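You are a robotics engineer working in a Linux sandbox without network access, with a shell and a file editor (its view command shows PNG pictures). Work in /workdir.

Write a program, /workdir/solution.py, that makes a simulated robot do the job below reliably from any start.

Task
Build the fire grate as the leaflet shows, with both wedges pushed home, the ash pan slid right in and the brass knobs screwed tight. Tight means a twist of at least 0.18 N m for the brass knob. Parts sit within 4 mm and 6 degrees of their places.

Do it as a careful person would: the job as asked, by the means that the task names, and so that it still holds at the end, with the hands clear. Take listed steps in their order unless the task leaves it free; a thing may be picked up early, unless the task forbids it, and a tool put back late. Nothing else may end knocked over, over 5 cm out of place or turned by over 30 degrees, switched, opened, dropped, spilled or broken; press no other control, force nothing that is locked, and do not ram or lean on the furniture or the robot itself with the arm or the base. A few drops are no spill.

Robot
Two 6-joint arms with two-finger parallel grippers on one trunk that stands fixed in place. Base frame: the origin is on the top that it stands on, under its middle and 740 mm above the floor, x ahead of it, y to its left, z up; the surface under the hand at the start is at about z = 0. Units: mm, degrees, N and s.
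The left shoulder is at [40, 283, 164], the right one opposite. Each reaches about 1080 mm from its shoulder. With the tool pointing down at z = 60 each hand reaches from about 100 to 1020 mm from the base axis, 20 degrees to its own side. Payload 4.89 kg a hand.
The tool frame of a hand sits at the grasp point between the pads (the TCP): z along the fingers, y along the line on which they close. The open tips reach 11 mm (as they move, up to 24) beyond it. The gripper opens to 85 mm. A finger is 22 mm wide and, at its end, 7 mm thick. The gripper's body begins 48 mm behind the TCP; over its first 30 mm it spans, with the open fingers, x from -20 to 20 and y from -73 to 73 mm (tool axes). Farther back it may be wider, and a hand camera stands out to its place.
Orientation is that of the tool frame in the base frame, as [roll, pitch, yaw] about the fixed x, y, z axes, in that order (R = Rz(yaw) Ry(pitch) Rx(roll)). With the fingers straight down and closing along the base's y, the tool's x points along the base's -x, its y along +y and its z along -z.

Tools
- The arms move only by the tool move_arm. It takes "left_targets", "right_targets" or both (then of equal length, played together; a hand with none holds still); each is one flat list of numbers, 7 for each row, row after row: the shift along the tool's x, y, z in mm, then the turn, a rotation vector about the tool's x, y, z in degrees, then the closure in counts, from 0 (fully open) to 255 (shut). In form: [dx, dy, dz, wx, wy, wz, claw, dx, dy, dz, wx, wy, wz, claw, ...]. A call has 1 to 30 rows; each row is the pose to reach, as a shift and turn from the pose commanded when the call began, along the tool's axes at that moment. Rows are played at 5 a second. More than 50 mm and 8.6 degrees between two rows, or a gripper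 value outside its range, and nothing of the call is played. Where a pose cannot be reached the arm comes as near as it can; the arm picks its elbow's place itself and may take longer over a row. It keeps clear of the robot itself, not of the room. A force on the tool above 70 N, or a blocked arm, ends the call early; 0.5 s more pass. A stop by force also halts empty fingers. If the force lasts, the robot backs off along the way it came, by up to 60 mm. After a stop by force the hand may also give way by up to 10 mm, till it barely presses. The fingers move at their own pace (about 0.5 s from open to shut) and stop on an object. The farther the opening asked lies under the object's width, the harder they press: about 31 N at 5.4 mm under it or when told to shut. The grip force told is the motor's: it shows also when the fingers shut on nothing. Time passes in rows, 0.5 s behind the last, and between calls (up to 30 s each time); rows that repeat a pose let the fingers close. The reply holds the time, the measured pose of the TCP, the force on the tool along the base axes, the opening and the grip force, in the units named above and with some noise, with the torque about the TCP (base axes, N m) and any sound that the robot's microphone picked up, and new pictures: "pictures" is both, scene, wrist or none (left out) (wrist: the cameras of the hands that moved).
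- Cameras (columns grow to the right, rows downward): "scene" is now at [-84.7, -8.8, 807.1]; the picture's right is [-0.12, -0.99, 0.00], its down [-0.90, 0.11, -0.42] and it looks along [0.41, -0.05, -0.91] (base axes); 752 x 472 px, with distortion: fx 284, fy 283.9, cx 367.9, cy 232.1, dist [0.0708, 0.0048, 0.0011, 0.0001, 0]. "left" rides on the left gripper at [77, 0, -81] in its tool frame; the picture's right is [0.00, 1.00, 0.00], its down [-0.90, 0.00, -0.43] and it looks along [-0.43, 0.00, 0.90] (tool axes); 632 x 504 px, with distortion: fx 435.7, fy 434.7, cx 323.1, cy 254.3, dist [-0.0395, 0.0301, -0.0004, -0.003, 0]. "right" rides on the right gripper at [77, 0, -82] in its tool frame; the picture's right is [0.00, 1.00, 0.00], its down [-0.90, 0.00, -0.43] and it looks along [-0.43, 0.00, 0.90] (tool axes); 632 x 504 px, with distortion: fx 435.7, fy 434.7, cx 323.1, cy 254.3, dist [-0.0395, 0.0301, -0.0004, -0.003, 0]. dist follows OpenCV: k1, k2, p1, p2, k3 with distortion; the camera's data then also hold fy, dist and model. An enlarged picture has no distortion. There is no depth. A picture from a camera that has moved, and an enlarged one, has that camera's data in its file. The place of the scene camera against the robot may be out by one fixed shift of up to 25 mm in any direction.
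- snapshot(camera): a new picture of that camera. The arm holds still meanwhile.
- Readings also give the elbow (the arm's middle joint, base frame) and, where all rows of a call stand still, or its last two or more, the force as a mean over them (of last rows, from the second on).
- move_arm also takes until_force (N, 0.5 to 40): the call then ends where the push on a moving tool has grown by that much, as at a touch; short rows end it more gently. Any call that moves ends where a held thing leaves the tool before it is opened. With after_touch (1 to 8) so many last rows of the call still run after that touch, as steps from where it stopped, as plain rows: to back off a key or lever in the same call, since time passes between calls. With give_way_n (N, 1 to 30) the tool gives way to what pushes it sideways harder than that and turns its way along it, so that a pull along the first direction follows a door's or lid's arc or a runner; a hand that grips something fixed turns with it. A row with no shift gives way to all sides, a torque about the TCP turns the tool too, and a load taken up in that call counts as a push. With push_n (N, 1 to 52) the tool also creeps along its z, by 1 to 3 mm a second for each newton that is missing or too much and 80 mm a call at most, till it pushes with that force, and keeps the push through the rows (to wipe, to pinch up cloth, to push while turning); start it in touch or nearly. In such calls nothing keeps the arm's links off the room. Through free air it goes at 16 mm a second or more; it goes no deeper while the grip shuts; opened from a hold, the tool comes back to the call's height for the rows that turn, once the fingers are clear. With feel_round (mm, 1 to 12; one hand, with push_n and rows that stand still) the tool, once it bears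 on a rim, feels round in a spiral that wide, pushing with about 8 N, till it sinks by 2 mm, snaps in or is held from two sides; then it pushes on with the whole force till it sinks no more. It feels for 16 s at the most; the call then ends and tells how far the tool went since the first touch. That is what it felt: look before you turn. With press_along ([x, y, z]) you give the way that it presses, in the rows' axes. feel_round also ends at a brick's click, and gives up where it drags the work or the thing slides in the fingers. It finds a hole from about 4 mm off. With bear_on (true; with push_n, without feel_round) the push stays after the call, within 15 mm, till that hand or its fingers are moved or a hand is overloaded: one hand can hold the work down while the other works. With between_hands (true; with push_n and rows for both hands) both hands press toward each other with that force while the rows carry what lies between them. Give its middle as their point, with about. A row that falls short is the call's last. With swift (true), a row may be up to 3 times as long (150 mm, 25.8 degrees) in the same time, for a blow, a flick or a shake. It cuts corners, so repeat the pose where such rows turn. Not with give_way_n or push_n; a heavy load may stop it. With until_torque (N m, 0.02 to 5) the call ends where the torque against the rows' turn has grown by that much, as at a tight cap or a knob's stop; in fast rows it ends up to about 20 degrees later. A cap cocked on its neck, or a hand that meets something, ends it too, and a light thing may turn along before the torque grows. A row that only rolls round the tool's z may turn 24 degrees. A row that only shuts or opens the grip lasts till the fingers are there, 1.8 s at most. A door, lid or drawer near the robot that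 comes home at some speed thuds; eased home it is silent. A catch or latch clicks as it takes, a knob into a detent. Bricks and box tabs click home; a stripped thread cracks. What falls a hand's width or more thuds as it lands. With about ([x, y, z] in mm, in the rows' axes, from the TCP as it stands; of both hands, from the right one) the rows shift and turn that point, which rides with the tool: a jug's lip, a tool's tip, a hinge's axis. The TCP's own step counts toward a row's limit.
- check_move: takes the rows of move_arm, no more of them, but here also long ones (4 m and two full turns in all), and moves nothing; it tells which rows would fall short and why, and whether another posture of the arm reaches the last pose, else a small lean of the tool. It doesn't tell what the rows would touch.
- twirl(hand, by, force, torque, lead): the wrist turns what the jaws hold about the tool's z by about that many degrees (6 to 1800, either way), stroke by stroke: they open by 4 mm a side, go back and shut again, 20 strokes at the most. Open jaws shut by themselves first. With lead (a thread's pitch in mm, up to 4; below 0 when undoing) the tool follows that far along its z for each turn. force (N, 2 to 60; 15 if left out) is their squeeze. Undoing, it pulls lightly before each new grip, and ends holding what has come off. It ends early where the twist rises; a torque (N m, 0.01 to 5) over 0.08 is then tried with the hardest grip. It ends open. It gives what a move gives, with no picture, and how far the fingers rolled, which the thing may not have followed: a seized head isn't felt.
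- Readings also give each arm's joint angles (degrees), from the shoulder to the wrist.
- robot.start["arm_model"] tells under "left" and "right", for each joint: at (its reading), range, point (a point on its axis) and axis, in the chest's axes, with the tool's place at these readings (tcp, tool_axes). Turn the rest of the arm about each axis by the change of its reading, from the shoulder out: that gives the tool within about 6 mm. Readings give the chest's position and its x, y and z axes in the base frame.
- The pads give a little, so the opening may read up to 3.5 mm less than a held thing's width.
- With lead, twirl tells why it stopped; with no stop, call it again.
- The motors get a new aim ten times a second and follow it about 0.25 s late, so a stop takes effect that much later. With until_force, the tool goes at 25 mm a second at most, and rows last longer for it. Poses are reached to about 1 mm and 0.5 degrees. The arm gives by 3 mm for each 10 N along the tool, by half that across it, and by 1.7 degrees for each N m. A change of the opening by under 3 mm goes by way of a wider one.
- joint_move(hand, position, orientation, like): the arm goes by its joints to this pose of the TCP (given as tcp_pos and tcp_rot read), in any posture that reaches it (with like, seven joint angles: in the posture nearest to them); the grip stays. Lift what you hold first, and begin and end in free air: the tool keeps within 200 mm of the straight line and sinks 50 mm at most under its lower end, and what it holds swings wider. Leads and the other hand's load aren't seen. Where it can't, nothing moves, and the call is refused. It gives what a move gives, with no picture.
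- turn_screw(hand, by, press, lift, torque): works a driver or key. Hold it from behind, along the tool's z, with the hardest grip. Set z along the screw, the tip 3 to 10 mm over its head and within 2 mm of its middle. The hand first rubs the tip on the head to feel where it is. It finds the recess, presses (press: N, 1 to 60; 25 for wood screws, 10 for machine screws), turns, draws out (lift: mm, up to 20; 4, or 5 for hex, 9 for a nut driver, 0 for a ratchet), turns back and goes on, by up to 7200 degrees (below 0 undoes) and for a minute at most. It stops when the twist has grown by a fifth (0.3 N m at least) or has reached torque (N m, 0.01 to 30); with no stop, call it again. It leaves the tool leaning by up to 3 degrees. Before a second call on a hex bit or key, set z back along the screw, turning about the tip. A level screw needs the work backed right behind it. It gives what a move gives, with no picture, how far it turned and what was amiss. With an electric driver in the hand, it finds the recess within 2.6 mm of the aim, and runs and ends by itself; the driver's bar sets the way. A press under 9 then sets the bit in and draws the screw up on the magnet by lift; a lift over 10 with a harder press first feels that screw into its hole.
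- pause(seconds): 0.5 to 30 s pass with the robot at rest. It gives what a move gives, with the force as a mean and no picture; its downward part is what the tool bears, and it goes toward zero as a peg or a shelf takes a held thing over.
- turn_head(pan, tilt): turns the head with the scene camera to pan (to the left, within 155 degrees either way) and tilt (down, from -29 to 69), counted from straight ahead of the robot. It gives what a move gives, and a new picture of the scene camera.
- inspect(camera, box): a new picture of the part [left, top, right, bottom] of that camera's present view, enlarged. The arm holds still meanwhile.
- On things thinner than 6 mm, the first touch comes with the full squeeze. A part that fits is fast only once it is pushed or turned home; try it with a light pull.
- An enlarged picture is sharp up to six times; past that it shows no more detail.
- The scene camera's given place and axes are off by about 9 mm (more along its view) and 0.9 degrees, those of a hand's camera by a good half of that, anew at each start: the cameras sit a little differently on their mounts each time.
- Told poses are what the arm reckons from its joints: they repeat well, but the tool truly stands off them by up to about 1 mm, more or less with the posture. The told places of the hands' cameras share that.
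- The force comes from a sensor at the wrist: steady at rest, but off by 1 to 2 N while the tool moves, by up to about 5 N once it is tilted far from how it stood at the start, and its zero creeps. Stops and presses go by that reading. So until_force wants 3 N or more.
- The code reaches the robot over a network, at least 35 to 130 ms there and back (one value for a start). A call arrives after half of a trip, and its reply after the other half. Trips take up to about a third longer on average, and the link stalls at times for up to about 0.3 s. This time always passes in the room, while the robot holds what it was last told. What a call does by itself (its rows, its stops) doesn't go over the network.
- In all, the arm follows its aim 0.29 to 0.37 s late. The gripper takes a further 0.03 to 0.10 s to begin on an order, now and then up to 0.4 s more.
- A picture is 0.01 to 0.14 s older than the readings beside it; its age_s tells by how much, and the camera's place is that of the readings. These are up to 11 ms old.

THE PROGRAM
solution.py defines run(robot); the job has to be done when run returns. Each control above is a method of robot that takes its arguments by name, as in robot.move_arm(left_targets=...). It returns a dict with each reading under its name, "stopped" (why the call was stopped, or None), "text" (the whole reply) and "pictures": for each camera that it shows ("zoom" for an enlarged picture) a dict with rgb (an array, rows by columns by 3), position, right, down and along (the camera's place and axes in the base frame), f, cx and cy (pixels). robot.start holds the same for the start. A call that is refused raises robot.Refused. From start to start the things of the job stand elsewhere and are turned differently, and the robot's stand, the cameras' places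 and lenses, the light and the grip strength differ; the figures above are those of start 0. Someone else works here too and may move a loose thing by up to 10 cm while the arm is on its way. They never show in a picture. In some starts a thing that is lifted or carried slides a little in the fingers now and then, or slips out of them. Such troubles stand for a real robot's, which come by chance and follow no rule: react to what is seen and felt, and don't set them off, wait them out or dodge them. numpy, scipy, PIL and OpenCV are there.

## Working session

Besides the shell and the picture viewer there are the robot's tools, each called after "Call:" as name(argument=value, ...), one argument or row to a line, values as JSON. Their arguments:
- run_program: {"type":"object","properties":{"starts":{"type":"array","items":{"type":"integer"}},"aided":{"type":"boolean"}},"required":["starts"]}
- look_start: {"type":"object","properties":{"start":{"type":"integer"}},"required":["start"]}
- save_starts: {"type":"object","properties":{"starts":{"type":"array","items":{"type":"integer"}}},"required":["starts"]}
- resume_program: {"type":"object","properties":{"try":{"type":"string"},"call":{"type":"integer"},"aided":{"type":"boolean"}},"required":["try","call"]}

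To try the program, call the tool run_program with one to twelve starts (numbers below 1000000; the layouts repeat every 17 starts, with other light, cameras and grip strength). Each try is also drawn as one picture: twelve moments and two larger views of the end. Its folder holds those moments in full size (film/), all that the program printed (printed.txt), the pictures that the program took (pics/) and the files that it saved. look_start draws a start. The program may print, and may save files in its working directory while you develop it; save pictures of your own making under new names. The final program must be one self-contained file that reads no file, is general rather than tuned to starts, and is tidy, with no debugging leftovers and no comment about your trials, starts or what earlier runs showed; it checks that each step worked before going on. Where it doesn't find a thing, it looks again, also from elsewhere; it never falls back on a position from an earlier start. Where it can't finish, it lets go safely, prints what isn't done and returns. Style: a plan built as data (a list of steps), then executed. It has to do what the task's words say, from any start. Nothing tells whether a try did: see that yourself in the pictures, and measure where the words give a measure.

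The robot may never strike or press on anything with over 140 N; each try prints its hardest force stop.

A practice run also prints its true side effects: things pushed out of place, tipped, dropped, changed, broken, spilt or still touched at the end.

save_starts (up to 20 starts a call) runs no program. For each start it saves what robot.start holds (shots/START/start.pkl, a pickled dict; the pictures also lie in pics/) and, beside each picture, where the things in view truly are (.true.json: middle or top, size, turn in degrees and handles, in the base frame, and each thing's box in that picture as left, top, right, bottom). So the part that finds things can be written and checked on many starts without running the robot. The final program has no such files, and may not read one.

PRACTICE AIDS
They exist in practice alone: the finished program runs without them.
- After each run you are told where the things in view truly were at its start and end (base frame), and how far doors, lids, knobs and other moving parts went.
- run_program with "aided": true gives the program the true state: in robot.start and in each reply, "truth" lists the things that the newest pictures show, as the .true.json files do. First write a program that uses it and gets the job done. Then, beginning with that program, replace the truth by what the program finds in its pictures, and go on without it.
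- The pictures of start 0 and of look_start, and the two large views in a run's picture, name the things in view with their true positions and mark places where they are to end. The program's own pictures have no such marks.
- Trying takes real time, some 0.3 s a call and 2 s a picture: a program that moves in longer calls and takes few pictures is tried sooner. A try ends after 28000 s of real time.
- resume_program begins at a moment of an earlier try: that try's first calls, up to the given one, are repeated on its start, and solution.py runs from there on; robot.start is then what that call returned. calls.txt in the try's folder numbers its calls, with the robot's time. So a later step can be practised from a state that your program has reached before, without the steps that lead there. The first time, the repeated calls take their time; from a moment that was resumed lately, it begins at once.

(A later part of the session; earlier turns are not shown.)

```bash
cd /workdir && cat src/f_rig.py src/g_survey.py
```

```text
# ---------------------------------------------------------------------------
# The robot: readings, clearance, paths and pictures
# ---------------------------------------------------------------------------

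OPEN = 85
ROOMY = 30.0
ROW_MM, ROW_DEGREES, CALL_ROWS = 45.0, 7.8, 22
LINK_MARGIN, OWN_ARM_MARGIN, OTHER_ARM_MARGIN = 8.0, 32.0, 18.0


class Trouble(Exception):
    """Something went otherwise than planned."""


def camera_pose(picture):
    u, _, v = np.linalg.svd(np.c_[picture["right"], picture["down"], picture["along"]])
    return pose(picture["position"], u @ v)


def between(A, B, share):
    return A @ twist(share * untwist(inv(A) @ B))


def raised(T, mm):
    return shift(z=mm) @ T


def ball_gap(a, b):
    return (cdist(a[:, :3], b[:, :3]) - a[:, 3:] - b[:, 3]).min()


class Posture:
    """An arm with its tool at T; `load` is a kind of thing and its pose in the tool's axes."""

    def __init__(self, arm, T, opening, load=None):
        self.q = arm.kinematics.joints(T)
        self.gripper = Body("gripper", T)
        self.gripper.shape = gripper_shape(round(np.clip(opening, 0, OPEN)))
        self.bodies = [self.gripper] + ([Body(load[0], T @ load[1])] if load else [])
        self.balls = np.full((1, 4), -1e4) if self.q is None else arm.kinematics.balls(self.q, T)

    @cached_property
    def dots(self):
        return np.pad(np.vstack([carry(b.T, b.shape.cloud[thinned(len(b.shape.cloud), 200)]) for b in self.bodies]),
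                      ((0, 0), (0, 1)))

    @cached_property
    def whole(self):
        return np.r_[self.balls, self.dots]


class Arm(Body):
    def __init__(self, hand, start):
        super().__init__("arm", np.eye(4))
        root = np.add(start["chest position"], start["arm_model"][hand]["point"][0])
        self.hand, self.side, self.kinematics = hand, np.sign(root[1]), Kinematics(hand, root)
        self.read(start)
        self.aim, self.jaws, self.held, self.other = self.T, OPEN, None, None
        self.nominal_mount = inv(self.T) @ camera_pose(start["pictures"][hand])
        self.mount = Body("mount", self.nominal_mount)

    def read(self, reply):
        position, angles, self.force, self.torque, self.opening = (
            np.array(reply[f"{self.hand}_{key}"], float)
            for key in ("tcp_pos", "tcp_rot", "contact_force", "wrist_torque", "opening"))
        self.local = pose(position, Rotation.from_euler("xyz", angles, degrees=True).as_matrix())

    def posture(self, T=None):
        """The arm with its present grip, where it is or at T."""
        load = self.held and (self.held.kind, self.held.local)
        return Posture(self, self.T if T is None else T, max(self.opening, self.jaws), load)

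    @cached_property
    def stands(self):
        """Postures to wait in, the best first; the later ones swing the shoulder out of the way."""
        places = ((2, 460, 410), (-25, 460, 410), (2, 330, 640), (30, 330, 640), (60, 330, 560), (-40, 260, 720),
                  (-75, 380, 500), (-110, 380, 500), (100, 260, 720))
        return [Posture(self, self.kinematics.from_polar((*place, 0, 90, 0)), OPEN) for place in places]

    @property
    def base(self):
        return self.stands[0].balls[:FIXED_BALLS]


class Rig:
    def __init__(self, robot):
        self.robot = robot
        self.arms = [Arm(hand, robot.start) for hand in HANDS]
        self.arms[0].other, self.arms[1].other = self.arms[::-1]
        self.head = Body("mount", camera_pose(robot.start["pictures"]["scene"]))
        self.overview = self.view(robot.start["pictures"]["scene"], None)
        self.bodies = [Body("mast", np.eye(4))]
        self.wall = math.inf

    def call(self, name, **arguments):
        try:
            reply = getattr(self.robot, name)(**arguments)
        except self.robot.Refused as refusal:
            raise Trouble(f"{name} was refused: {refusal}") from refusal
        for arm in self.arms:
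            if f"{arm.hand}_tcp_pos" in reply:
                arm.read(reply)
        return reply

    # Clearance

    def clearance(self, posture, other, ignore=(), limit=ROOMY):
        """The room in mm around a posture, less the margins; `other` holds the balls of the other arm."""
        if posture.q is None:
            return -ROOMY
        balls, dots, whole = posture.balls, posture.dots, posture.whole
        moving = balls[BALL_LINKS > 0]
        room = min(limit, 5 * (np.minimum(posture.q - JOINT_LOW, JOINT_HIGH - posture.q).min() - 2),
                   self.wall - (whole[FIXED_BALLS:, 1] + whole[FIXED_BALLS:, 3]).max() - LINK_MARGIN,
                   (moving[:, 2] - moving[:, 3]).min() - LINK_MARGIN,
                   ball_gap(dots, balls[BALL_LINKS < 6]) - LINK_MARGIN,
                   ball_gap(np.r_[dots, balls[BALL_LINKS > 4]], balls[BALL_LINKS < 3]) - OWN_ARM_MARGIN,
                   ball_gap(whole, other) - OTHER_ARM_MARGIN)
        for body in self.bodies:
            if room > 0 and body not in ignore and body.on not in self.arms:
                room = min(separation(mine, body, room) for mine in posture.bodies)
                near = moving[np.linalg.norm(moving[:, :3] - body.middle, axis=1) < body.shape.radius + 110]
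                if len(near):
                    local = carry(inv(body.T), near[:, :3])
                    distance = np.maximum(body.shape.distance(local), np.linalg.norm(
                        (np.abs(local - body.shape.middle) - body.shape.half).clip(0), axis=1))
                    room = min(room, (distance - near[:, 3]).min() - LINK_MARGIN)
        return room

    # Paths

    def leg_is_clear(self, arm, other, a, b, margin):
        distance, angle = gap(arm.kinematics.from_polar(a), arm.kinematics.from_polar(b))
        length, done = max(distance + 3 * angle, 4 * np.abs(b - a)[[0, 3, 4, 5]].max(), 1.0), 0.0
        while True:
            room = self.clearance(arm.posture(arm.kinematics.from_polar(a + (b - a) * done / length)), other)
            if room < margin or done == length:
                return room >= margin
            done = min(length, done + max(room, 5.0))

    def route(self, arm, goal, other):
        """A clear path to the goal past a posture of the other arm, or None."""
        first, last = (min(12.0, self.clearance(arm.posture(T), other.whole) - 1.0) for T in (arm.aim, goal))
        if last <= -1:
            return None
        a, b = arm.kinematics.polar(arm.aim), arm.kinematics.polar(goal)
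        up, rng = np.eye(6)[2], np.random.default_rng(0)
        hub = np.array([25, 430, 380, 0, 90, (a[5] + b[5]) / 2])
        level = [[a + up * max(0, height - a[2]), b + up * max(0, height - b[2])]
                 for height in (min(a[2], b[2]), *(max(a[2], b[2]) + np.arange(0, 200, 30)))]
        roundabout = [[end + rng.uniform(0, 1, 6) * rng.integers(0, 2, 6) * (hub - end) for end in (a, b)]
                      for _ in range(100)]
        for margin, ways in ((22.0, level), (max(2.0, min(first, last)), level + roundabout)):
            for p, q in ways:
                legs = (a, p, first), (p, q, margin), (q, b, last)
                if all(self.leg_is_clear(arm, other.whole, *leg) for leg in legs[::2] + legs[1:2]):
                    return [arm.kinematics.from_polar(c) for leg in legs for c in np.linspace(*leg[:2], 25)]
        return None

    def stands_clear_of(self, arm, postures):
        """The arm's waiting postures that leave room for these postures of the other one."""
        for stand in arm.stands:
            if (all(ball_gap(p.whole, stand.whole) > OTHER_ARM_MARGIN + 1 for p in postures)
                    and self.clearance(stand, arm.other.base) > 5):
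                yield stand

    def travel(self, arm, goal, later=()):
        """Goes through free air to the goal. The other arm first makes way for that and for the later postures."""
        for stand in self.stands_clear_of(arm.other, [arm.posture(goal), *later]):
            path = self.route(arm, goal, stand)
            if path and self.reach(arm.other, stand.gripper.T):
                return self.follow(arm, path)
        raise Trouble(f"there is no clear way for the {arm.hand} arm")

    def reach(self, arm, goal):
        """Goes to the goal if the way is clear while the other arm stays. True if it is there."""
        if sum(gap(arm.T, goal)) < 4:
            return True
        path = self.route(arm, goal, arm.other.posture())
        if path:
            self.follow(arm, path)
        return path is not None

    def park(self, arm):
        if not self.reach(arm, arm.stands[0].gripper.T):
            self.travel(arm, arm.stands[0].gripper.T)

    def follow(self, arm, path, pace=1.0):
        """Plays a path that starts and ends gently, and checks that the arm got there."""
        path = [arm.aim, *path]
        effort = np.cumsum([0] + [max(np.divide(gap(A, B), (ROW_MM, ROW_DEGREES))) + 1e-9
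                                  for A, B in zip(path, path[1:])])
        speeds = [1.0]
        while sum(speeds) * pace < effort[-1] or len(speeds) < 2:
            speeds = [min(1.0, 0.4 * (i + 1), 0.3 * (len(speeds) - i + 1)) for i in range(len(speeds) + 1)]
        marks = np.interp(np.cumsum(speeds[:-1]) / sum(speeds) * effort[-1], effort, np.arange(len(path)))
        rows = [between(path[int(m)], path[int(m) + 1], m % 1) for m in marks] + [path[-1]] * 2
        for chunk in np.array_split(rows, math.ceil(len(rows) / CALL_ROWS)):
            stopped = self.play(arm, chunk)["stopped"]
            distance, angle = gap(arm.T, chunk[-1])
            if stopped or distance > 8 or angle > 3:
                raise Trouble(f"the {arm.hand} arm ended {distance:.0f} mm short ({stopped or 'no stop was told'})")

    def play(self, arm, poses, **options):
        rows = [float(v) for T in poses for v in (*untwist(inv(arm.aim) @ T), round(255 * (1 - arm.jaws / OPEN)))]
        far = gap(arm.aim, poses[-1])[0] > 120
        reply = self.call("move_arm", **{f"{arm.hand}_targets": rows}, **options)
        unsure = far or reply["stopped"] or "push_n" in options or gap(arm.T, poses[-1])[0] > 3
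        arm.aim = arm.T if unsure else between(poses[-1], arm.T, 0.4)
        return reply

    def touch(self, arm, goal, force, step=3.0):
        """Moves straight toward the goal until the push grows by the force. True if it did."""
        distance, angle = gap(arm.aim, goal)
        count = int(np.clip(max(distance / step, angle / 5), 1, 28)) + 1
        poses = [between(arm.aim, goal, (i + 1) / count) for i in range(count)]
        return bool(self.play(arm, poses, until_force=force)["stopped"])

    def set_jaws(self, arm, opening):
        arm.jaws = min(opening, OPEN)
        self.play(arm, [arm.aim] * 2)

    # Pictures

    def view(self, picture, arm):
        tool = np.eye(4)
        if arm:
            tool = pose(arm.T[:3, 3], (camera_pose(picture) @ inv(arm.nominal_mount))[:3, :3])
        postures = [each.posture() for each in self.arms]
        return View(picture, tool, arm.mount if arm else self.head, np.vstack([p.balls for p in postures]),
                    [p.gripper for p in postures])

    def snap(self, arm):
        return self.view(self.call("snapshot", camera=arm.hand)["pictures"][arm.hand], arm)

    def zoom(self, point, width, arm=None):
        """An enlarged picture, from the head or a hand, that is about `width` mm wide at the point."""
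        camera, T = (arm.hand, arm.T @ arm.mount.T) if arm else ("scene", self.head.T)
        lens = self.robot.start["pictures"][camera]
        size, local = np.array(lens["rgb"].shape[1::-1]), carry(inv(T), point)
        half = size / 2 * np.clip(width * lens["f"] / np.linalg.norm(local) / size[0], 1 / 6, 1)
        centre = np.clip(lens["f"] * local[:2] / local[2] + (lens["cx"], lens["cy"]), half, size - half)
        frame = [int(v) for v in (*(centre - half), *(centre + half))]
        return self.view(self.call("inspect", camera=camera, box=frame)["pictures"]["zoom"], arm)

    def aim_camera(self, arm, point, bearings, dip, distance, postures=()):
        """Points a hand's camera at a point along about one of the bearings, clear of the other arm's postures."""
        present = arm.other.posture()
        other = np.vstack([p.whole for p in (present, *postures)])
        screens = [body for body in self.bodies if body.kind in ("mast", "leaflet")]
        choices = sorted(product(range(-90, 91, 15), (0, -15, 15, -30), (1, 0.8, 1.25), bearings),
                         key=lambda c: abs(c[0]) + 2 * abs(c[1]) + 100 * abs(c[2] - 1))
        for swerve, lean, scale, bearing in choices:
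            camera = (pose(point) @ turn(Z, bearing + swerve + 90) @ turn(X, 90 + max(20, dip + lean))
                      @ shift(z=-distance * scale))
            goal = camera @ inv(arm.nominal_mount)
            posture = arm.posture(goal)
            ray = np.pad(np.linspace(point, camera[:3, 3], 20)[2:-2], ((0, 0), (0, 1)))
            if (ball_gap(ray, np.r_[posture.balls, present.balls]) > 10 and self.clearance(posture, other) > 15
                    and all(body.shape.nearest(carry(inv(body.T), ray[:, :3]), 10) >= 10 for body in screens)
                    and self.reach(arm, goal)):
                return True
        return False

    def look_at(self, arm, point, bearing, dip=65, distance=400):
        """A picture of a point from about the given direction, or None if the hand has no such view."""
        return self.snap(arm) if self.aim_camera(arm, point, [bearing], dip, distance) else None


# ---------------------------------------------------------------------------
# Looking over the table
# ---------------------------------------------------------------------------

KIT = {"fireback holder": 1, "post holder": 1, "pan": 1, "keeper": 1, "plain rail": 1, "twisted rail": 1,
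       "bar": 7, "knob": 2, "wedge": 2}
WALL_GAP = 8.0
# Spots on the hand's own half of the table (from the table's middle), each with the bearing to look along.
SURVEY_ROUNDS = ([(-200, 170, -160), (-130, 340, 135), (-30, 470, 90), (210, 340, 10)],
                 [(200, 480, 70), (30, 280, 0), (-150, 500, 120), (-280, 250, 170), (-200, 0, -130)])


class Bench(Rig):
    """The rig, and what it knows of the things on the table."""

    def __init__(self, robot):
        super().__init__(robot)
        self.table = Body("table", shift(350))
        self.leaflet = Body("leaflet", shift(550))
        self.frame = None

    def get_bearings(self):
        """Finds the table, the wall, the leaflet and the frame, and calibrates the cameras on the frame."""
        for body in (self.leaflet, self.table):
            scan(sights_of([self.overview], [body], self.bodies), sliding(body, 200, 5), 9, 15000)
            self.bodies += [body] * (body is self.leaflet)
        self.place_wall(doubt=30)
        for arm in self.arms:
            self.park(arm)
        self.frame = self.find_frame()
        self.bodies.append(self.frame)
        for swerve in (0, 30):
            views = [self.zoom(self.frame.middle, 520)]
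            for arm in self.arms:
                views += [self.look_at(arm, self.frame.middle, arm.side * (bearing + swerve), distance=340)
                          for bearing in (90, 0, -90, -180)]
                self.park(arm)
            if calibrate(list(filter(None, views)), self.frame) > 0.7:
                break
        else:
            raise Trouble("the cameras do not agree on the frame")
        views = [self.overview, *self.head_views()]
        for body in (self.leaflet, self.table):
            scan(sights_of(views, [body], self.bodies), sliding(body, 60, 3), 5, 2000)
            adjust(sights_of(views, [body], self.bodies), [sliding(body, 10, 2)], (6, 4, 3, 2))
            if support(sights_of(views, [body], self.bodies)) < 0.35:
                raise Trouble(f"the {body.kind} was not found")
        self.place_wall(doubt=0)

    def place_wall(self, doubt):
        self.wall = carry(self.table.T, self.table.shape.half * Y)[1] + WALL_GAP - doubt

    def find_frame(self):
        middle = self.table.T[:3, 3]
        for arm in (None, *self.arms):
            view, trials = self.look_at(arm, middle, 0, distance=480) if arm else self.zoom(middle, 750), []
            for yaw in range(0, 360, 90) if view else ():
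                frame = Body("frame", pose(middle) @ turn(Z, yaw))
                scan(sights_of([view], [frame]), sliding(frame, 200, 50), 10, 20000)
                level = frame.T
                adjust(sights_of([view], [frame]), [Slack(frame, (8, 8, 15, 1, 1, 3))], (8, 6, 4, 3, 2, 1.5))
                trials.append((support(sights_of([view], [frame])), yaw, level))
            print('   frame', [round(t[0], 2) for t in trials])  #DBG
            if arm:
                self.park(arm)
            if trials and max(trials)[0] > 0.7:
                return Body("frame", max(trials)[2])
        raise Trouble("the frame was not found")

    def head_views(self):
        return [self.zoom(carry(self.table.T, (x, y, 0)), 900) for x in (190, -170) for y in (-270, 270)]

    def find_all(self, wanted, known):
        """Looks over the whole table, from more and more places, for things that are not among the known."""
        for arm in self.arms:
            self.park(arm)
        views, found = self.head_views(), []
        for spots in SURVEY_ROUNDS:
            for arm in self.arms:
                for x, y, bearing in spots:
                    views.append(self.look_at(arm, carry(self.table.T, (x, arm.side * y, 0)), arm.side * bearing))
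                self.park(arm)
            chart = Chart(list(filter(None, views)), self.table, known)
            found = [body for kind, count in wanted.items() for body in chart.find(kind, count)]
            self.chart = chart  #DBG
            if all(sum(body.kind == kind for body in found) == count for kind, count in wanted.items()):
                break
        return found
```

```bash
cd /workdir && cat src/h_plan.py src/y_dev.py off.py sim.py
```

```text
# ---------------------------------------------------------------------------
# Choosing a hand and a grasp
# ---------------------------------------------------------------------------

# A place to pinch a part: the fingers close along the y of `at`, and their tips go `depth` beyond it.
Pinch = namedtuple("Pinch", "at width depth cost")
# The poses of a part on its way into place, the first of them in free air.
Way = namedtuple("Way", "poses cost")
# `take` and `hold` are the tool's pose in the part's axes before and after the fingers have closed.
Move = namedtuple("Move", "part arm take hold width opening lift way cost")


def pinches(width, depth, places, yaw=0):
    return [Pinch(flat(x, y, yaw, z), width, depth, cost) for x, y, z, cost in places]


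def along(offsets, z, per_mm):
    return [(x, 0, z, per_mm * abs(x)) for x in sorted({s * x for x in offsets for s in (-1, 1)})]


PINCHES = {
    "bar": (pinches(11.8, 6, along((0, 12, 23, 34, 45), 10, 0.03)) + pinches(11.8, 12, along((71,), 30, 0.07))
            + [p._replace(cost=p.cost + 1.5) for p in pinches(11.8, 1, along((0, 23), 10, 0.03))]),
    "keeper": pinches(22.6, 4, along((0, 15.5, 31, 46.5, 75, 100), 4, 0.08)),
    "wedge": pinches(13.4, 6, [(-2, 0, 9, 0)]),
    "fireback": pinches(5, 10, along((0, 20), 74, 0.08)),
    "pan": pinches(14, 10, [(0, -73.3, 14, 0)], 90),
    "post": [p for yaw in (0, 90) for p in pinches(11.6, 14, [(0, 0, 88, 0)], yaw)],
    "plain rail": pinches(11.4, 5, along((0, 15.5, 46.5, 77.5, 95), 6, 0.08)),
    "twisted rail": pinches(11, 6, along((0, 15, 35, 70, 95), 6, 0.08)),
    "knob": [p for yaw in range(0, 180, 30) for p in pinches(28, 12, [(0, 0, 20.4, 0)], yaw)],
}
PITCHES = sorted(range(-165, 181, 15), key=abs)
ROLLS = {"bar": (0, -10, 10, -20, 20)}
APPROACH = 75.0
STEADY = 5.0


def grasps(part):
    """The ways to take hold of a part as it lies, each as (cost, pinch, take, hold)."""
    found, up = [], part.T[2, :3]
    for pinch, pitch, roll in product(PINCHES[part.kind], PITCHES, ROLLS.get(part.kind, (0,))):
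        square = pinch.at @ turn(Y, pitch)
        lean = math.degrees(math.acos(np.clip(square[:3, 2] @ up, -1, 1)))
        if lean < 50 and abs(square[:3, 1] @ up) < 0.35:
            cost = pinch.cost + 0.05 * lean + 0.25 * abs(roll)
            corner = 11 * math.sin(math.radians(lean)) + (pinch.width / 2 + 11) * math.sin(math.radians(abs(roll)))
            depth = min(pinch.depth, ((part.T @ square)[2, 3] - 1.5 - corner) / math.cos(math.radians(lean)))
            for flip in (0, 180):
                tool = turn(Z, flip) @ DOWN @ shift(z=depth - finger_reach(pinch.width))
                found.append((cost + 0.3 * (pinch.depth - depth), pinch, square @ turn(X, roll) @ tool, square @ tool))
    return sorted(found, key=lambda grasp: grasp[0])


def lifting(tool, height):
    """Straight up for 30 mm, then back along the fingers."""
    return [raised(tool, 30), raised(tool, 30) @ shift(z=(height - 30) / tool[2, 2])]


def stepped(poses, step):
    """The poses, with others between them at about the given spacing."""
    shares = [np.arange(0, 1, step / (gap(A, B)[0] + 1)) for A, B in zip(poses, poses[1:])]
    return [between(A, B, share) for A, B, each in zip(poses, poses[1:], shares) for share in each] + [poses[-1]]


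class Planner(Bench):
    def __init__(self, robot):
        super().__init__(robot)
        self.failed = []

    def room_for(self, arm, postures, part):
        room = 10.0
        for posture in postures:
            room = self.clearance(posture, arm.other.base, [part], room) if room > 0 else room
        return room

    def weigh(self, part, arm, grasp, ways):
        """The best move with this hand and grasp, or None."""
        cost, pinch, take, hold = grasp
        tool, load = part.T @ take, (part.kind, inv(hold))
        if arm.kinematics.joints(tool) is None:
            return None
        for play in (22, 14, 9, 5):
            postures = [Posture(arm, tool @ shift(z=-back), pinch.width + play) for back in (0, 12, 25, 50, APPROACH)]
            room = self.room_for(arm, postures, part)
            if room > play / 4:
                break
        if room < 0.7:
            return None
        for lift in (60, 40):
            lifted = [Posture(arm, T, pinch.width, load) for T in lifting(tool, lift)]
            if self.room_for(arm, lifted[1:], part) > 4:
                break
        else:
            return None
        cost += 2 / room + 5 / play + 3 * sum(a is arm and sum(gap(T, tool)) < 25 for a, T in self.failed)
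        best = None
        for way in ways:
            tools = [P @ hold for P in way.poses]
            if best and best.cost < cost + way.cost + 0.5 or any(arm.kinematics.joints(T) is None for T in tools):
                continue
            placing = [Posture(arm, tools[-1], pinch.width + 6)]
            placing += [Posture(arm, T, pinch.width) for T in stepped(tools, 20)]
            placing.append(Posture(arm, tools[0], pinch.width, load))
            room = min(self.room_for(arm, placing, part), 8 * placing[0].gripper.lowest)
            stand = room > 0.7 and next(self.stands_clear_of(arm.other, postures + lifted), None)
            if stand and any(self.stands_clear_of(arm.other, placing)):
                stretch = sum(max(0, 50 - p.q[2]) for p in (postures[0], placing[0]))
                total = (cost + way.cost + 2 / room + 0.05 * stretch + 0.002 * abs(postures[0].q[5] - placing[0].q[5])
                         + 0.004 * (postures[0].q[0] + placing[0].q[0]) + (stand is not arm.other.stands[0]))
                if best is None or total < best.cost:
                    best = Move(part, arm, take, hold, pinch.width, pinch.width + play, lift, way, total)
        return best

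    def choose(self, parts, ways, steady=True):
        """The best move that brings one of the parts along one of the ways, or None."""
        best = None
        for part in parts:
            for grasp, arm in product(grasps(part), self.arms):
                if best and best.cost < grasp[0] + 1.5:
                    break
                move = self.weigh(part, arm, grasp, ways) if grasp[1].cost < STEADY or not steady else None
                if move and (best is None or move.cost < best.cost):
                    best = move
        return best

    def free_spots(self, part, shunned=()):
        """Ways to set a part down upright on the bare table, within easy reach."""
        others = [body for body in (*self.bodies, *shunned) if body is not part]
        spots = sorted(product(range(170, 640, 35), range(-490, 491, 35)),
                       key=lambda p: math.hypot(p[0] - 380, 0.6 * p[1]) + 0.3 * math.dist(p, part.middle[:2]))
        ways, taken = [], []
        for spot, yaw in product(spots, (0, 90, 45, 135)):
            trial = Body(part.kind, flat(*spot, yaw) @ shift(*-part.shape.middle[:2]))
            corners = carry(inv(self.table.T) @ trial.T, trial.shape.corners)
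            if (len(taken) < 14 and all(math.dist(spot, other) > 90 or yaw != turned for other, turned in taken)
                    and np.all(np.abs(corners[:, :2]) < self.table.shape.half[:2] - 40)
                    and all(separation(trial, other, 20) >= 20 for other in others)
                    and self.handy(trial, part)):
                taken.append((spot, yaw))
                for T in (trial.T, flat(*spot, yaw + 180) @ shift(*-part.shape.middle[:2])):
                    ways.append(Way([raised(T, 60), raised(T, 20), T], 0.1 * len(taken)))
        return ways

    def handy(self, trial, part):
        """Whether a hand could take the part by its best grasp, if it lay as `trial` does."""
        return any(self.room_for(arm, [Posture(arm, trial.T @ take, pinch.width + 14)], part) > 4
                   for _, pinch, take, _ in grasps(trial)[:2] for arm in self.arms)


# ---- development harness ----
import pickle, time, os, traceback
np.set_printoptions(suppress=True, precision=1, linewidth=200)
class Counting:
    def __init__(s, robot, n): s.r, s.n, s.start, s.Refused, s.last = robot, n, robot.start, robot.Refused, {}
    def __getattr__(s, name):
        def f(**kw):
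            s.n += 1
            r = getattr(s.r, name)(**kw)
            if 'left_tcp_pos' in r: s.last = r
            s.truth = r.get('truth') or []
            with open('log.pkl', 'ab') as fh: pickle.dump((s.n, name, kw, {k: ({c: {a: b for a, b in p.items() if a != 'rgb'} for c, p in v.items()} if k == 'pictures' else v) for k, v in r.items()}), fh)
            if name not in ('snapshot', 'inspect'):
                extra = [l[:230] for l in r['text'].split('\n') if not l.startswith(('left_', 'right_', 'time', 'chest', 'head', 'left joints', 'right joints', 'stops so'))]
                if extra: print('      [%d]' % s.n, *[e.replace('the force on the tool changed by as much as was asked; the commanded pose now lies on the row\'s line, as far along as the tool got', 'touch') for e in extra])
            return r
        return f
def _note(self, tag, views, bodies, *info):
    print('    ', tag, self.robot.n, *info); ims = []
    for v in views:
        im = np.zeros((504, 752, 3), np.uint8); im[:v.size[1], :v.size[0]] = (255 * (v.rgb[..., ::-1] / 255.) ** .7)
        for s in sights_of([v], bodies, self.bodies):
            uv, _, _, ok = s.project()
            for q, o in zip(uv[ok], s.outline[ok]): cv2.circle(im, tuple(int(round(a * 16)) for a in q), 13, ((0, 0, 255) if s.body is bodies[0] else (255, 128, 0)) if o else (0, 255, 0), -1, cv2.LINE_AA, 4)
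        ims.append(im[:, :v.size[0]])
    cv2.imwrite('o%04d_%s.jpg' % (self.robot.n, tag), np.hstack(ims))
def _say(self, arm, tag, *info): print('    ', tag, self.robot.n, *info, 'F', arm.force, 'M', (arm.torque * 100).round(), 'w', arm.opening)
def _tell(self, m): print('   move', m.part.kind, m.part.T[:3, 3].round(), m.arm.hand, 'at', m.hold[:3, 3], 'z', m.take[:3, 2], 'x', m.take[:3, 0], 'open', m.opening, 'cost %.1f' % m.cost)
Rig.note, Rig.say, Rig.tell = _note, _say, _tell
def dump_views(views): return [(cv2.imencode('.png', v.rgb)[1], v.focal, v.centre, np.packbits(v.clear), v.T, [(g.T, g.shape.solids[0][:, 1].min() * 2) for g in v.grippers]) for v in views]
def checkpoint(job, i):
    B = job.bodies
    pickle.dump(dict(n=job.robot.n, step=i, bodies=[(b.kind, b.local, b.on and B.index(b.on)) for b in B], table=job.table.T, wall=job.wall, head=job.head.T,
                     arms=[(a.mount.T, a.aim, a.jaws) for a in job.arms], last={k: v for k, v in job.robot.last.items() if k != 'pictures'}), open('ck%02d.pkl' % i, 'wb'))
    print('CHECKPOINT', i, PLAN[i].name if i < len(PLAN) else 'end', 'call', job.robot.n, 't', job.robot.last.get('time'), 'cpu', round(time.process_time()))
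def restore(robot, path):
    c = pickle.load(open(path, 'rb')); robot = Counting(robot, c['n']); c['start'] = pickle.load(open(os.path.dirname(path) + '/start.pkl', 'rb')) if 'start' not in c else c['start']; pickle.dump(c['start'], open('start.pkl', 'wb')); robot.start = c['start']; robot.last = c['last']
    job = Job(robot); job.start0 = c['start']
    job.bodies = [Body(k, T) for k, T, _ in c['bodies']]
    for b, (_, _, on) in zip(job.bodies, c['bodies']):
        b.on = None if on is None else job.bodies[on]
        if b.kind in ('frame', 'leaflet'): setattr(job, b.kind, b)
    job.table.local, job.wall, job.head.local = c['table'], c['wall'], c['head']
    for a, (m, aim, jaws) in zip(job.arms, c['arms']): a.read(c['last']); a.mount.local, a.aim, a.jaws = m, aim, jaws
    return job, c['step']
def run(robot):
    if RESUME: job, first = restore(robot, RESUME)
    else:
        job, first = Job(Counting(robot, 0)), 0; job.start0 = dict(robot.start); pickle.dump(job.start0, open('start.pkl', 'wb')); job.survey()
    if 'experiment' in globals(): experiment(job)
    for i in range(first, min(LAST, len(PLAN))):
        checkpoint(job, i)
        try: job.perform(PLAN[i])
        except Exception: print(traceback.format_exc()); break
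    else: checkpoint(job, min(LAST, len(PLAN)))
    print((' ' * 100 + '\n') * 40)
import pickle,sys,time,glob,os
for f in sorted(glob.glob('/workdir/src/[a-w]_*.py')): exec(compile(open(f).read(),f,'exec'))
from tile import tile,gam
np.set_printoptions(suppress=True,precision=2,linewidth=170)
M0=twist([77,0,-81,-20,-20,88.38])
KIN={h:Kinematics(h,(60,420*(1 if h=='left' else -1),164)) for h in HANDS}
def told(p):
    u,_,w=np.linalg.svd(np.c_[p['right'],p['down'],p['along']]); return pose(p['position'],u@w)
def load(run):
    L=pickle.load(open(f'/workdir/runs/{run}/log.pkl','rb'))
    mounts={h:Body('mount',M0.copy()) for h in HANDS}; mounts['scene']=Body('mount',told(L[0]['pic']))
    st=pickle.load(open(f'/workdir/shots/{run.split("start")[1]}/start.pkl','rb'))
    V=[]
    for l in L:
        both=l.get('both') or {h:pose(st[h+'_tcp_pos'])@DOWN for h in HANDS}
        balls=np.vstack([KIN[h].balls(KIN[h].joints(both[h]),both[h]) for h in HANDS])
        gs=[Body('gripper',both[h]) for h in HANDS]
        for g in gs: g.shape=gripper_shape(85)
        tool=np.eye(4) if l['cam']=='scene' else pose(l['tcp'][:3,3],told(l['pic'])[:3,:3]@M0[:3,:3].T)
        v=View(l['pic'],tool,mounts[l['cam']],balls,gs); v.tag=l['tag']; v.cam=l['cam']; v.told=told(l['pic']); V.append(v)
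    return V,mounts
def draw(v,bodies,g=.7,screens=None):
    im=gam(v.rgb[...,::-1],g).copy(); m=v.clear.copy()
    for b in v.grippers: v.paint(m,b.shape.solids,b.T,0)
    im[cv2.morphologyEx(m,cv2.MORPH_GRADIENT,np.ones((2,2)))>0]=(255,0,255)
    for s in sights_of([v],bodies,bodies if screens is None else screens):
        uv,_,_,ok=s.project()
        for q,o in zip(uv[ok],s.outline[ok]): cv2.circle(im,tuple(int(round(a*16)) for a in q),14,(0,0,255) if o else (0,255,0),-1,cv2.LINE_AA,4)
    return im
def xyy(T): return np.r_[T[:2,3],heading(T[:3,0])]
def loadcal(s):
    V,M=load(f'006_start{s}'); m,F=pickle.load(open('/workdir/cal.pkl','rb'))[s]
    for k in M: M[k].local=m[k]
    return V,M,Body('frame',F)
def ray(v,u,w): return v.T[:3,3],unit(v.T[:3,:3]@np.r_[((u,w)-v.centre)/v.focal,1])
def tri(*o):
    A=np.zeros((3,3));b=np.zeros(3)
    for n,u,w in o:
        c,d=ray(n,u,w); P=np.eye(3)-np.outer(d,d); A+=P; b+=P@c
    return np.linalg.solve(A,b)
def on(v,u,w,ax=2,val=0):
    c,d=ray(v,u,w); return c+d*(val-c[ax])/d[ax]
import json
class Dummy:
    class Refused(Exception): pass
    def __init__(s,start): s.start=start
def start_of(run):
    p=f'/workdir/runs/{run}/start.pkl'
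    return pickle.load(open(p if os.path.exists(p) else f'/workdir/shots/{run.split("start")[1]}/start.pkl','rb'))
def pic(path):
    d=json.load(open(path[:-4]+'.json')); d['rgb']=cv2.imread(path)[...,::-1].copy(); return d
def pic_views(job,run,lo,hi):
    V=[]
    for f in sorted(glob.glob(f'/workdir/runs/{run}/pics/*.png'))[3:][lo:hi]:
        p=pic(f); cam=f.split('_')[-1][:-4]
        for a in job.arms: a.local=camera_pose(p)@inv(a.nominal_mount) if a.hand==cam else a.stands[0].gripper.T
        V.append(job.view(p,{a.hand:a for a in job.arms}.get(cam))); V[-1].cam=cam
    return V
def job_at(run,ck=0,cls=None,robot=None):
    c=pickle.load(open(f'/workdir/runs/{run}/ck{ck:02d}.pkl','rb')); job=(cls or Job)(robot or Dummy(start_of(run)))
    job.bodies=[Body(k,T) for k,T,_ in c['bodies']]
    for b,(_,_,on) in zip(job.bodies,c['bodies']):
        b.on=None if on is None else job.bodies[on]
        if b.kind in('frame','leaflet'): setattr(job,b.kind,b)
    job.table.local,job.wall,job.head.local=c['table'],c['wall'],c['head']
    for a,(m,aim,jaws) in zip(job.arms,c['arms']): a.read(c['last']); a.mount.local,a.aim,a.jaws=m,aim,jaws
    return job
def why(self,p,other,ignore=()):
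    if p.q is None: return 'reach'
    balls,dots,whole=p.balls,p.dots,p.whole; moving=balls[BALL_LINKS>0]; m=np.minimum(p.q-JOINT_LOW,JOINT_HIGH-p.q)
    r={'joint%d'%m.argmin():5*(m.min()-2),'wall':self.wall-(whole[6:,1]+whole[6:,3]).max()-LINK_MARGIN,'table':(moving[:,2]-moving[:,3]).min()-LINK_MARGIN,
       'wrist':ball_gap(dots,balls[BALL_LINKS<6])-LINK_MARGIN,'own':ball_gap(np.r_[dots,balls[BALL_LINKS>4]],balls[BALL_LINKS<3])-OWN_ARM_MARGIN,'other':ball_gap(whole,other)-OTHER_ARM_MARGIN}
    for i,b in enumerate(self.bodies):
        if b not in ignore and b.on not in self.arms:
            r[b.kind+str(i)]=min(separation(x,b,30) for x in p.bodies); l=carry(inv(b.T),moving[:,:3])
            r['link-'+b.kind+str(i)]=(np.maximum(b.shape.distance(l),np.linalg.norm((np.abs(l-b.shape.middle)-b.shape.half).clip(0),axis=1))-moving[:,3]).min()-LINK_MARGIN
    k=min(r,key=r.get); return '%s:%.0f'%(k,r[k])
def load_views(d):
    V=[]
    for png,f,c,clear,T,gs in d:
        G=[Body('gripper',g) for g,o in gs]
        for g,(_,o) in zip(G,gs): g.shape=gripper_shape(round(o))
        v=View(dict(rgb=cv2.imdecode(png,1),f=f[0],fy=f[1],cx=c[0],cy=c[1]),T,Body('mount',np.eye(4)),[],G); v.clear=np.unpackbits(clear).reshape(v.clear.shape); V.append(v)
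    return V
"""Kinematic dry run of the planner: python3 sim.py [-v] run..."""
from off import *
import traceback
VERB='-v' in sys.argv
class Dry(Job):
    rows=0; calls=0
    def note(s,*a): pass
    say=note
    def tell(s,m):
        s.moves.append('%s%s%.0f'%(m.part.kind[:2],m.arm.hand[0].upper(),m.cost))
        if VERB: print('   move',m.part.kind,m.part.T[:3,3].round(),m.arm.hand,'at',m.hold[:3,3],'z',m.take[:3,2],'x',m.take[:3,0],'open',m.opening,'cost %.1f'%m.cost)
    def call(s,name,**kw): return dict(stopped='tight',text='')
    def play(s,arm,poses,**o):
        s.rows+=len(poses); s.calls+=1; arm.local=arm.aim=poses[-1]
        arm.opening=np.array(float(max(arm.jaws,s.width))); return dict(stopped=None,text='')
    def take(s,m):
        s.width=m.width; super().take(m)
    def sighted(s,*a): return True
    def snap(s,*a): return None
    zoom=measure_grip=snap
    def check_seat(s,step,move):
        s.set_jaws(move.arm,OPEN); s.moves[-1]+='' if s.watched else '!'
    def lower(s,move,way,**k): s.play(move.arm,[s.frame.T@way[-1]@inv(move.part.local)])
def go(run):
    job=job_at(run,0,Dry); job.width=0; job.moves=[]; t=time.time()
    for st in PLAN:
        try: job.perform(st if st.kind=='pan' else st._replace(method=Job.set_in))
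        except Exception as e:
            job.moves.append('FAIL %s: %r @%s'%(st.name,e,'/'.join(f.name for f in traceback.extract_tb(e.__traceback__)[1:]))); break
    print(run,'%.0fs rows %d'%(time.time()-t,job.rows),*job.moves,flush=True); return job
if __name__=='__main__':
    for run in sys.argv[1:]:
        if run!='-v': go(run)
```

```bash
cd /workdir && cat src/i_job.py
```

```text
# ---------------------------------------------------------------------------
# Doing the job
# ---------------------------------------------------------------------------

# For each kind of part: how far above its place it can first touch, and the turns that leave it the same.
ENTRY = {"bar": 9, "keeper": 29, "fireback": 42, "post": 38, "plain rail": 67, "twisted rail": 21, "knob": 10}
ALIKE = {"bar": 180, "keeper": 180, "post": 90, "plain rail": 180, "twisted rail": 180, "knob": 30}
RETREAT = 80


class Job(Planner):
    def loose(self, kind=None):
        return [body for body in self.bodies
                if body.kind in PINCHES and body.on is None and kind in (None, body.kind)]

    # Taking hold

    def sighted(self, views, part):
        """Refits a loose part; False if it is no longer there."""
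        before = part.local
        share = refit(views, [part], self.bodies, 8, 8)
        self.note('look', views, [part], round(share, 2), untwist(inv(before) @ part.local))  #DBG
        if share < BORNE_OUT:
            part.local = before
        return share >= BORNE_OUT

    def take(self, move):
        part, arm = move.part, move.arm
        tool = part.T @ move.take
        if self.room_for(arm, [Posture(arm, tool @ shift(z=-APPROACH), OPEN)], None) < 5:
            self.set_jaws(arm, move.opening)
        load = part.kind, inv(move.hold)
        self.travel(arm, tool @ shift(z=-APPROACH),
                    [Posture(arm, tool, move.opening), *(Posture(arm, T, move.width, load) for T in lifting(tool, move.lift))])
        if not self.sighted([self.snap(arm)], part):
            self.missing = part
            raise Trouble(f"the {part.kind} is not where it was")
        tool = part.T @ move.take
        self.failed.append((arm, tool))
        arm.jaws = move.opening
        self.follow(arm, [tool @ shift(z=-42)], pace=0.5)
        self.touch(arm, tool, 6, step=5)
        self.say(arm, 'down', untwist(inv(tool) @ arm.T))  #DBG
        self.missing = part
        if gap(arm.T, tool)[0] > 2.5:
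            raise Trouble(f"the fingers met something on their way to the {part.kind}")
        self.set_jaws(arm, 0)
        if not -4 < arm.opening - move.width < 3 or arm.opening < 0.6:
            raise Trouble(f"the fingers closed to {arm.opening:.1f} mm on the {part.kind}")
        self.failed.pop()
        self.missing, arm.held = None, part
        x, _, z = (inv(arm.T) @ tool)[:3, 3]
        part.local, part.on = shift(x, 0, z) @ inv(move.hold), arm
        self.follow(arm, lifting(arm.aim, move.lift), pace=0.4)
        self.say(arm, 'lifted')  #DBG

    def let_go(self, arm, on):
        part = arm.held
        self.set_jaws(arm, float(arm.opening) + 7)
        part.put(part.T, on)
        arm.held = None
        self.follow(arm, [arm.aim @ shift(z=-RETREAT)], pace=0.7)

    # Fitting parts to the frame

    def bring_over(self, move):
        """Carries the part to the start of its way, and has the free hand watch it from the side."""
        arm, tools = move.arm, [P @ move.hold for P in move.way.poses]
        postures = [arm.posture(T) for T in (*tools, tools[-1] @ shift(z=-RETREAT))]
        self.travel(arm, tools[0], postures)
        across = heading(tools[0][:3, 1])
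        point = (move.part.middle + carry(move.way.poses[-1], move.part.shape.middle)) / 2
        self.watched = self.aim_camera(arm.other, point, (across, across + 180), 35,
                                       280 + move.part.shape.radius / 2, postures)

    def close_views(self, arm, part):
        """Pictures of a part over or on the frame, with the frame fitted to them."""
        width = 220 + 1.6 * part.shape.radius
        views = [self.snap(arm), self.zoom(part.middle, width)]
        views += [self.zoom(part.middle, width, arm.other)] if self.watched else []
        F = self.frame.T  #DBG
        self.frame.local = flat(*self.frame.T[:2, 3], heading(self.frame.T[:3, 0]))
        scan(sights_of(views, [self.frame], self.bodies), sliding(self.frame, 8, 3), 2)
        slacks = [Slack(self.frame, (3, 3, 0.7, 0.1, 0.1, 1.5))]
        slacks += [Slack(view, (1.5, 1.5, 1.5, 0.05, 0.05, 0.1)) for view in views[1:]]
        adjust(sights_of(views, [self.frame], self.bodies), slacks)
        print('     frame', untwist(inv(F) @ self.frame.T), [round(float(support(sights_of([v], [self.frame], self.bodies))), 2) for v in views], *[untwist(v.local)[:3] for v in views[1:]])  #DBG
        return views

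    def measure_grip(self, arm):
        """Measures how the held part sits in the fingers."""
        part = arm.held
        views = self.close_views(arm, part)
        pads = inv(part.local) @ shift(z=finger_reach(arm.opening) - 6)
        before, fits = part.local, []
        for slipped in (False, True):
            if slipped:
                part.local = before
                scan(sights_of(views, [part], self.bodies), Slack(part, (12, 0, 10, 0, 20, 0), pads), 2.5, 2500)
            sights = sights_of(views, [part], self.bodies)
            adjust(sights, [Slack(part, (1, 0.5, 1, 0.5, 2, 0.5), pads)])
            fits.append((support(sights) - 0.05 * slipped, slipped, part.local))
        share, _, part.local = max(fits)
        self.note('grip', views, [part, self.frame], [round(float(f[0]), 2) for f in fits], untwist(inv(pads) @ inv(before) @ part.local @ pads))  #DBG

    def ways_in(self, step):
        goal = self.frame.T @ step.goal
        if step.kind == "wedge":
            return [Way([goal @ shift(-36, 0, 25), goal @ shift(-36, 0, 1.8), goal @ shift(3)], 0)]
        if step.kind == "pan":
            return [self.pan_way(self.pan_tilt)]
        heights = ENTRY[step.kind] + 22, ENTRY[step.kind] + 5, 0
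        return [Way([raised(goal @ turn(Z, yaw), height) for height in heights], 0)
                for yaw in range(0, 360, ALIKE.get(step.kind, 360))]

    def line_up(self, move, way):
        """Looks, and returns the tool's poses for the part's way, which is given in the frame's axes."""
        self.measure_grip(move.arm)
        return [self.frame.T @ P @ inv(move.part.local) for P in way]

    def lower(self, move, way, slack=2.0):
        arm = move.arm
        for attempt in range(4):
            above, entry, home = self.line_up(move, way)
            self.follow(arm, [raised(entry, 10), entry], pace=0.4)
            self.say(arm, 'entry', untwist(inv(entry) @ arm.T))  #DBG
            self.touch(arm, raised(home, -3), 7, step=4)
            self.say(arm, 'in', untwist(inv(home) @ arm.T))  #DBG
            if arm.T[2, 3] - home[2, 3] > slack and attempt > 1:
                self.play(arm, [arm.aim] * 3, push_n=10, feel_round=3, press_along=[float(v) for v in -arm.T[2, :3]])
                self.say(arm, 'felt', untwist(inv(home) @ arm.T))  #DBG
            if arm.T[2, 3] - home[2, 3] <= slack:
                return
            self.follow(arm, [raised(arm.aim, above[2, 3] - arm.aim[2, 3])], pace=0.4)
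        raise Trouble(f"the {move.part.kind} does not go in")

    def set_in(self, move, way):
        self.lower(move, way)
        self.let_go(move.arm, self.frame)

    def drive_wedge(self, move, way):
        arm = move.arm
        above, entry, home = self.line_up(move, way)
        self.follow(arm, [raised(entry, 10), entry], pace=0.4)
        self.say(arm, 'entry', untwist(inv(entry) @ arm.T))  #DBG
        inward = (self.frame.T @ way[-1])[:3, 0]
        self.touch(arm, pose(18 * inward) @ entry, 5)
        self.say(arm, 'enter', untwist(inv(home) @ arm.T))  #DBG
        self.touch(arm, pose(-12 * inward) @ home, 8)
        self.say(arm, 'low', untwist(inv(home) @ arm.T))  #DBG
        self.touch(arm, pose(10 * inward) @ home, 6, step=2)
        self.say(arm, 'touch', untwist(inv(home) @ arm.T))  #DBG
        T = arm.aim
        for k in range(1, 7):
            self.play(arm, [pose(k * inward) @ T] * 3)
            arm.aim = pose(k * inward) @ T
            self.say(arm, 'push', untwist(inv(home) @ arm.T))  #DBG
        if inward[1] < 0:
            self.play(arm, [arm.T] * 3)
            self.touch(arm, pose(-5 * inward) @ arm.aim, 6, step=1)
            self.say(arm, 'pull', untwist(inv(home) @ arm.T))  #DBG
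            self.touch(arm, pose(10 * inward) @ home, 12, step=1)
            self.say(arm, 'again', untwist(inv(home) @ arm.T))  #DBG
        self.let_go(arm, self.frame)

    def pan_way(self, tilt):
        """The pan's way in, by its rear bottom edge; a tilt lifts the handle over what stands before the frame."""
        lean = 24 * math.sin(math.radians(tilt))
        stages = ((-88 - lean, 80, tilt), (-88 - lean, 26, tilt), (-56 - lean, 9, tilt), (-54, 3, tilt),
                  (-32, 2, min(tilt, 13)), (-10, 2, min(tilt, 3)), (25, 1, 0))
        return Way([self.frame.T @ shift(0, y, z) @ turn(X, -angle) @ shift(0, -60) for y, z, angle in stages], 0)

    def clear_lane(self):
        options = []
        for tilt in (0, 8, 16, 22, 28):
            lane = [Body("pan", T) for T in stepped(self.pan_way(tilt).poses, 15)]
            inside = [body for body in self.bodies if self.frame not in (body, body.on) and body.kind != "pan"
                      and min(separation(pan, body, 6) for pan in lane) < (6 if body.kind in PINCHES else 3)]
            options.append((tilt / 8 + sum(3 if body in self.loose() else 100 for body in inside), tilt, inside, lane))
        _, self.pan_tilt, inside, lane = min(options, key=lambda option: option[0])
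        for body in inside:
            if body in self.loose():
                self.shift_aside([body], lane)

    def slide_pan(self, move, way):
        arm = move.arm
        tools = self.line_up(move, way)
        self.follow(arm, tools[:1], pace=0.4)
        for tool in tools[1:]:
            if self.touch(arm, tool, 8, step=5):
                self.say(arm, 'pan stop', untwist(inv(tool) @ arm.T))  #DBG
        inward = self.frame.T[:3, 1]
        self.set_jaws(arm, 36)
        move.part.put(move.part.T, self.frame)
        arm.held = None
        self.follow(arm, [pose(-50 * inward + 2 * Z) @ arm.aim], pace=0.5)
        self.set_jaws(arm, 0)
        home = pose(inward * (12 - way[-1][1, 3] - 44.5) + 2 * Z) @ tools[-1]
        self.touch(arm, pose(6 * inward) @ home, 8, step=2)
        self.say(arm, 'pan home', untwist(inv(home) @ arm.T))  #DBG
        move.part.local = shift(0, 12)
        self.follow(arm, [pose(-15 * inward) @ home, pose(-15 * inward) @ home @ shift(z=-130)])

    def screw_knob(self, move, way):
        arm = move.arm
        self.lower(move, way, slack=9.5)
        for _ in range(3):
            reply = self.call("twirl", hand=arm.hand, by=1800, force=20, torque=0.3, lead=1.0)
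            self.say(arm, 'twirl', carry(inv(self.frame.T), move.part.T[:3, 3]))  #DBG
            if reply["stopped"]:
                break
        arm.aim = arm.T
        self.let_go(arm, self.frame)

    def shift_aside(self, parts, shunned=()):
        """Moves one of the parts to a free spot, where it is upright and easy to take."""
        for part in parts:
            move = self.choose([part], self.free_spots(part, shunned), steady=False)
            if move:
                self.tell(move)  #DBG
                self.take(move)
                above, near, down = (P @ inv(part.local) for P in move.way.poses)
                self.travel(move.arm, above, [move.arm.posture(down)])
                self.follow(move.arm, [near])
                self.touch(move.arm, raised(down, -3), 6)
                self.let_go(move.arm, None)
                part.put(move.way.poses[-1])
                self.set_jaws(move.arm, OPEN)
                return
        raise Trouble(f"no hand can take the {parts[0].kind}")

    def check_seat(self, step, move):
        part = move.part
        self.set_jaws(move.arm, OPEN)
        views = self.close_views(move.arm, part)
        sights = sights_of(views, [part], self.bodies)
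        adjust(sights, [Slack(part, (2, 2, 2, 2, 2, 2), pose(part.shape.middle))], (4, 2.5, 1.5, 1))
        self.note('seat', views, [part, self.frame], round(support(sights), 2), untwist(inv(step.goal) @ part.local))  #DBG

    def perform(self, step):
        if step.kind == "pan":
            self.clear_lane()
        move = self.choose(self.loose(step.kind), self.ways_in(step))
        if move is None:
            self.shift_aside(self.loose(step.kind))
            move = self.choose(self.loose(step.kind), self.ways_in(step))
        self.tell(move)  #DBG
        way = [inv(self.frame.T) @ P for P in move.way.poses]
        self.take(move)
        self.bring_over(move)
        step.method(self, move, way)
        self.check_seat(step, move)
        self.park(move.arm.other)

    def survey(self):
        self.get_bearings()
        self.bodies += self.find_all(KIT, self.bodies)
        for body in self.bodies:
            body.put(body.T)
        for part in self.loose("fireback"):
            if part.T[0, 1] < 0:
                part.put(part.T @ turn(Z, 180))


Step = namedtuple("Step", "name kind goal method")
PLAN = [
    *(Step(f"bar {notch + 4}", "bar", flat(NOTCH * notch, 0, 90, 43), Job.set_in) for notch in (-3, 3, -2, 2, -1, 1, 0)),
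    Step("keeper", "keeper", shift(z=57.7), Job.set_in),
    Step("left wedge", "wedge", flat(-147, 0, 0, 65.8), Job.drive_wedge),
    Step("right wedge", "wedge", flat(147, 0, 180, 65.8), Job.drive_wedge),
    Step("fireback", "fireback", shift(0, SLOT, 40), Job.set_in),
    Step("ash pan", "pan", shift(0, 12), Job.slide_pan),
    Step("left post", "post", shift(-SIDE, FRONT, 18), Job.set_in),
    Step("right post", "post", shift(SIDE, FRONT, 18), Job.set_in),
    Step("plain rail", "plain rail", shift(0, FRONT, 80), Job.set_in),
    Step("twisted rail", "twisted rail", shift(0, FRONT, 126), Job.set_in),
    Step("left knob", "knob", shift(-SIDE, FRONT, 138), Job.screw_knob),
    Step("right knob", "knob", shift(SIDE, FRONT, 138), Job.screw_knob),
]
```

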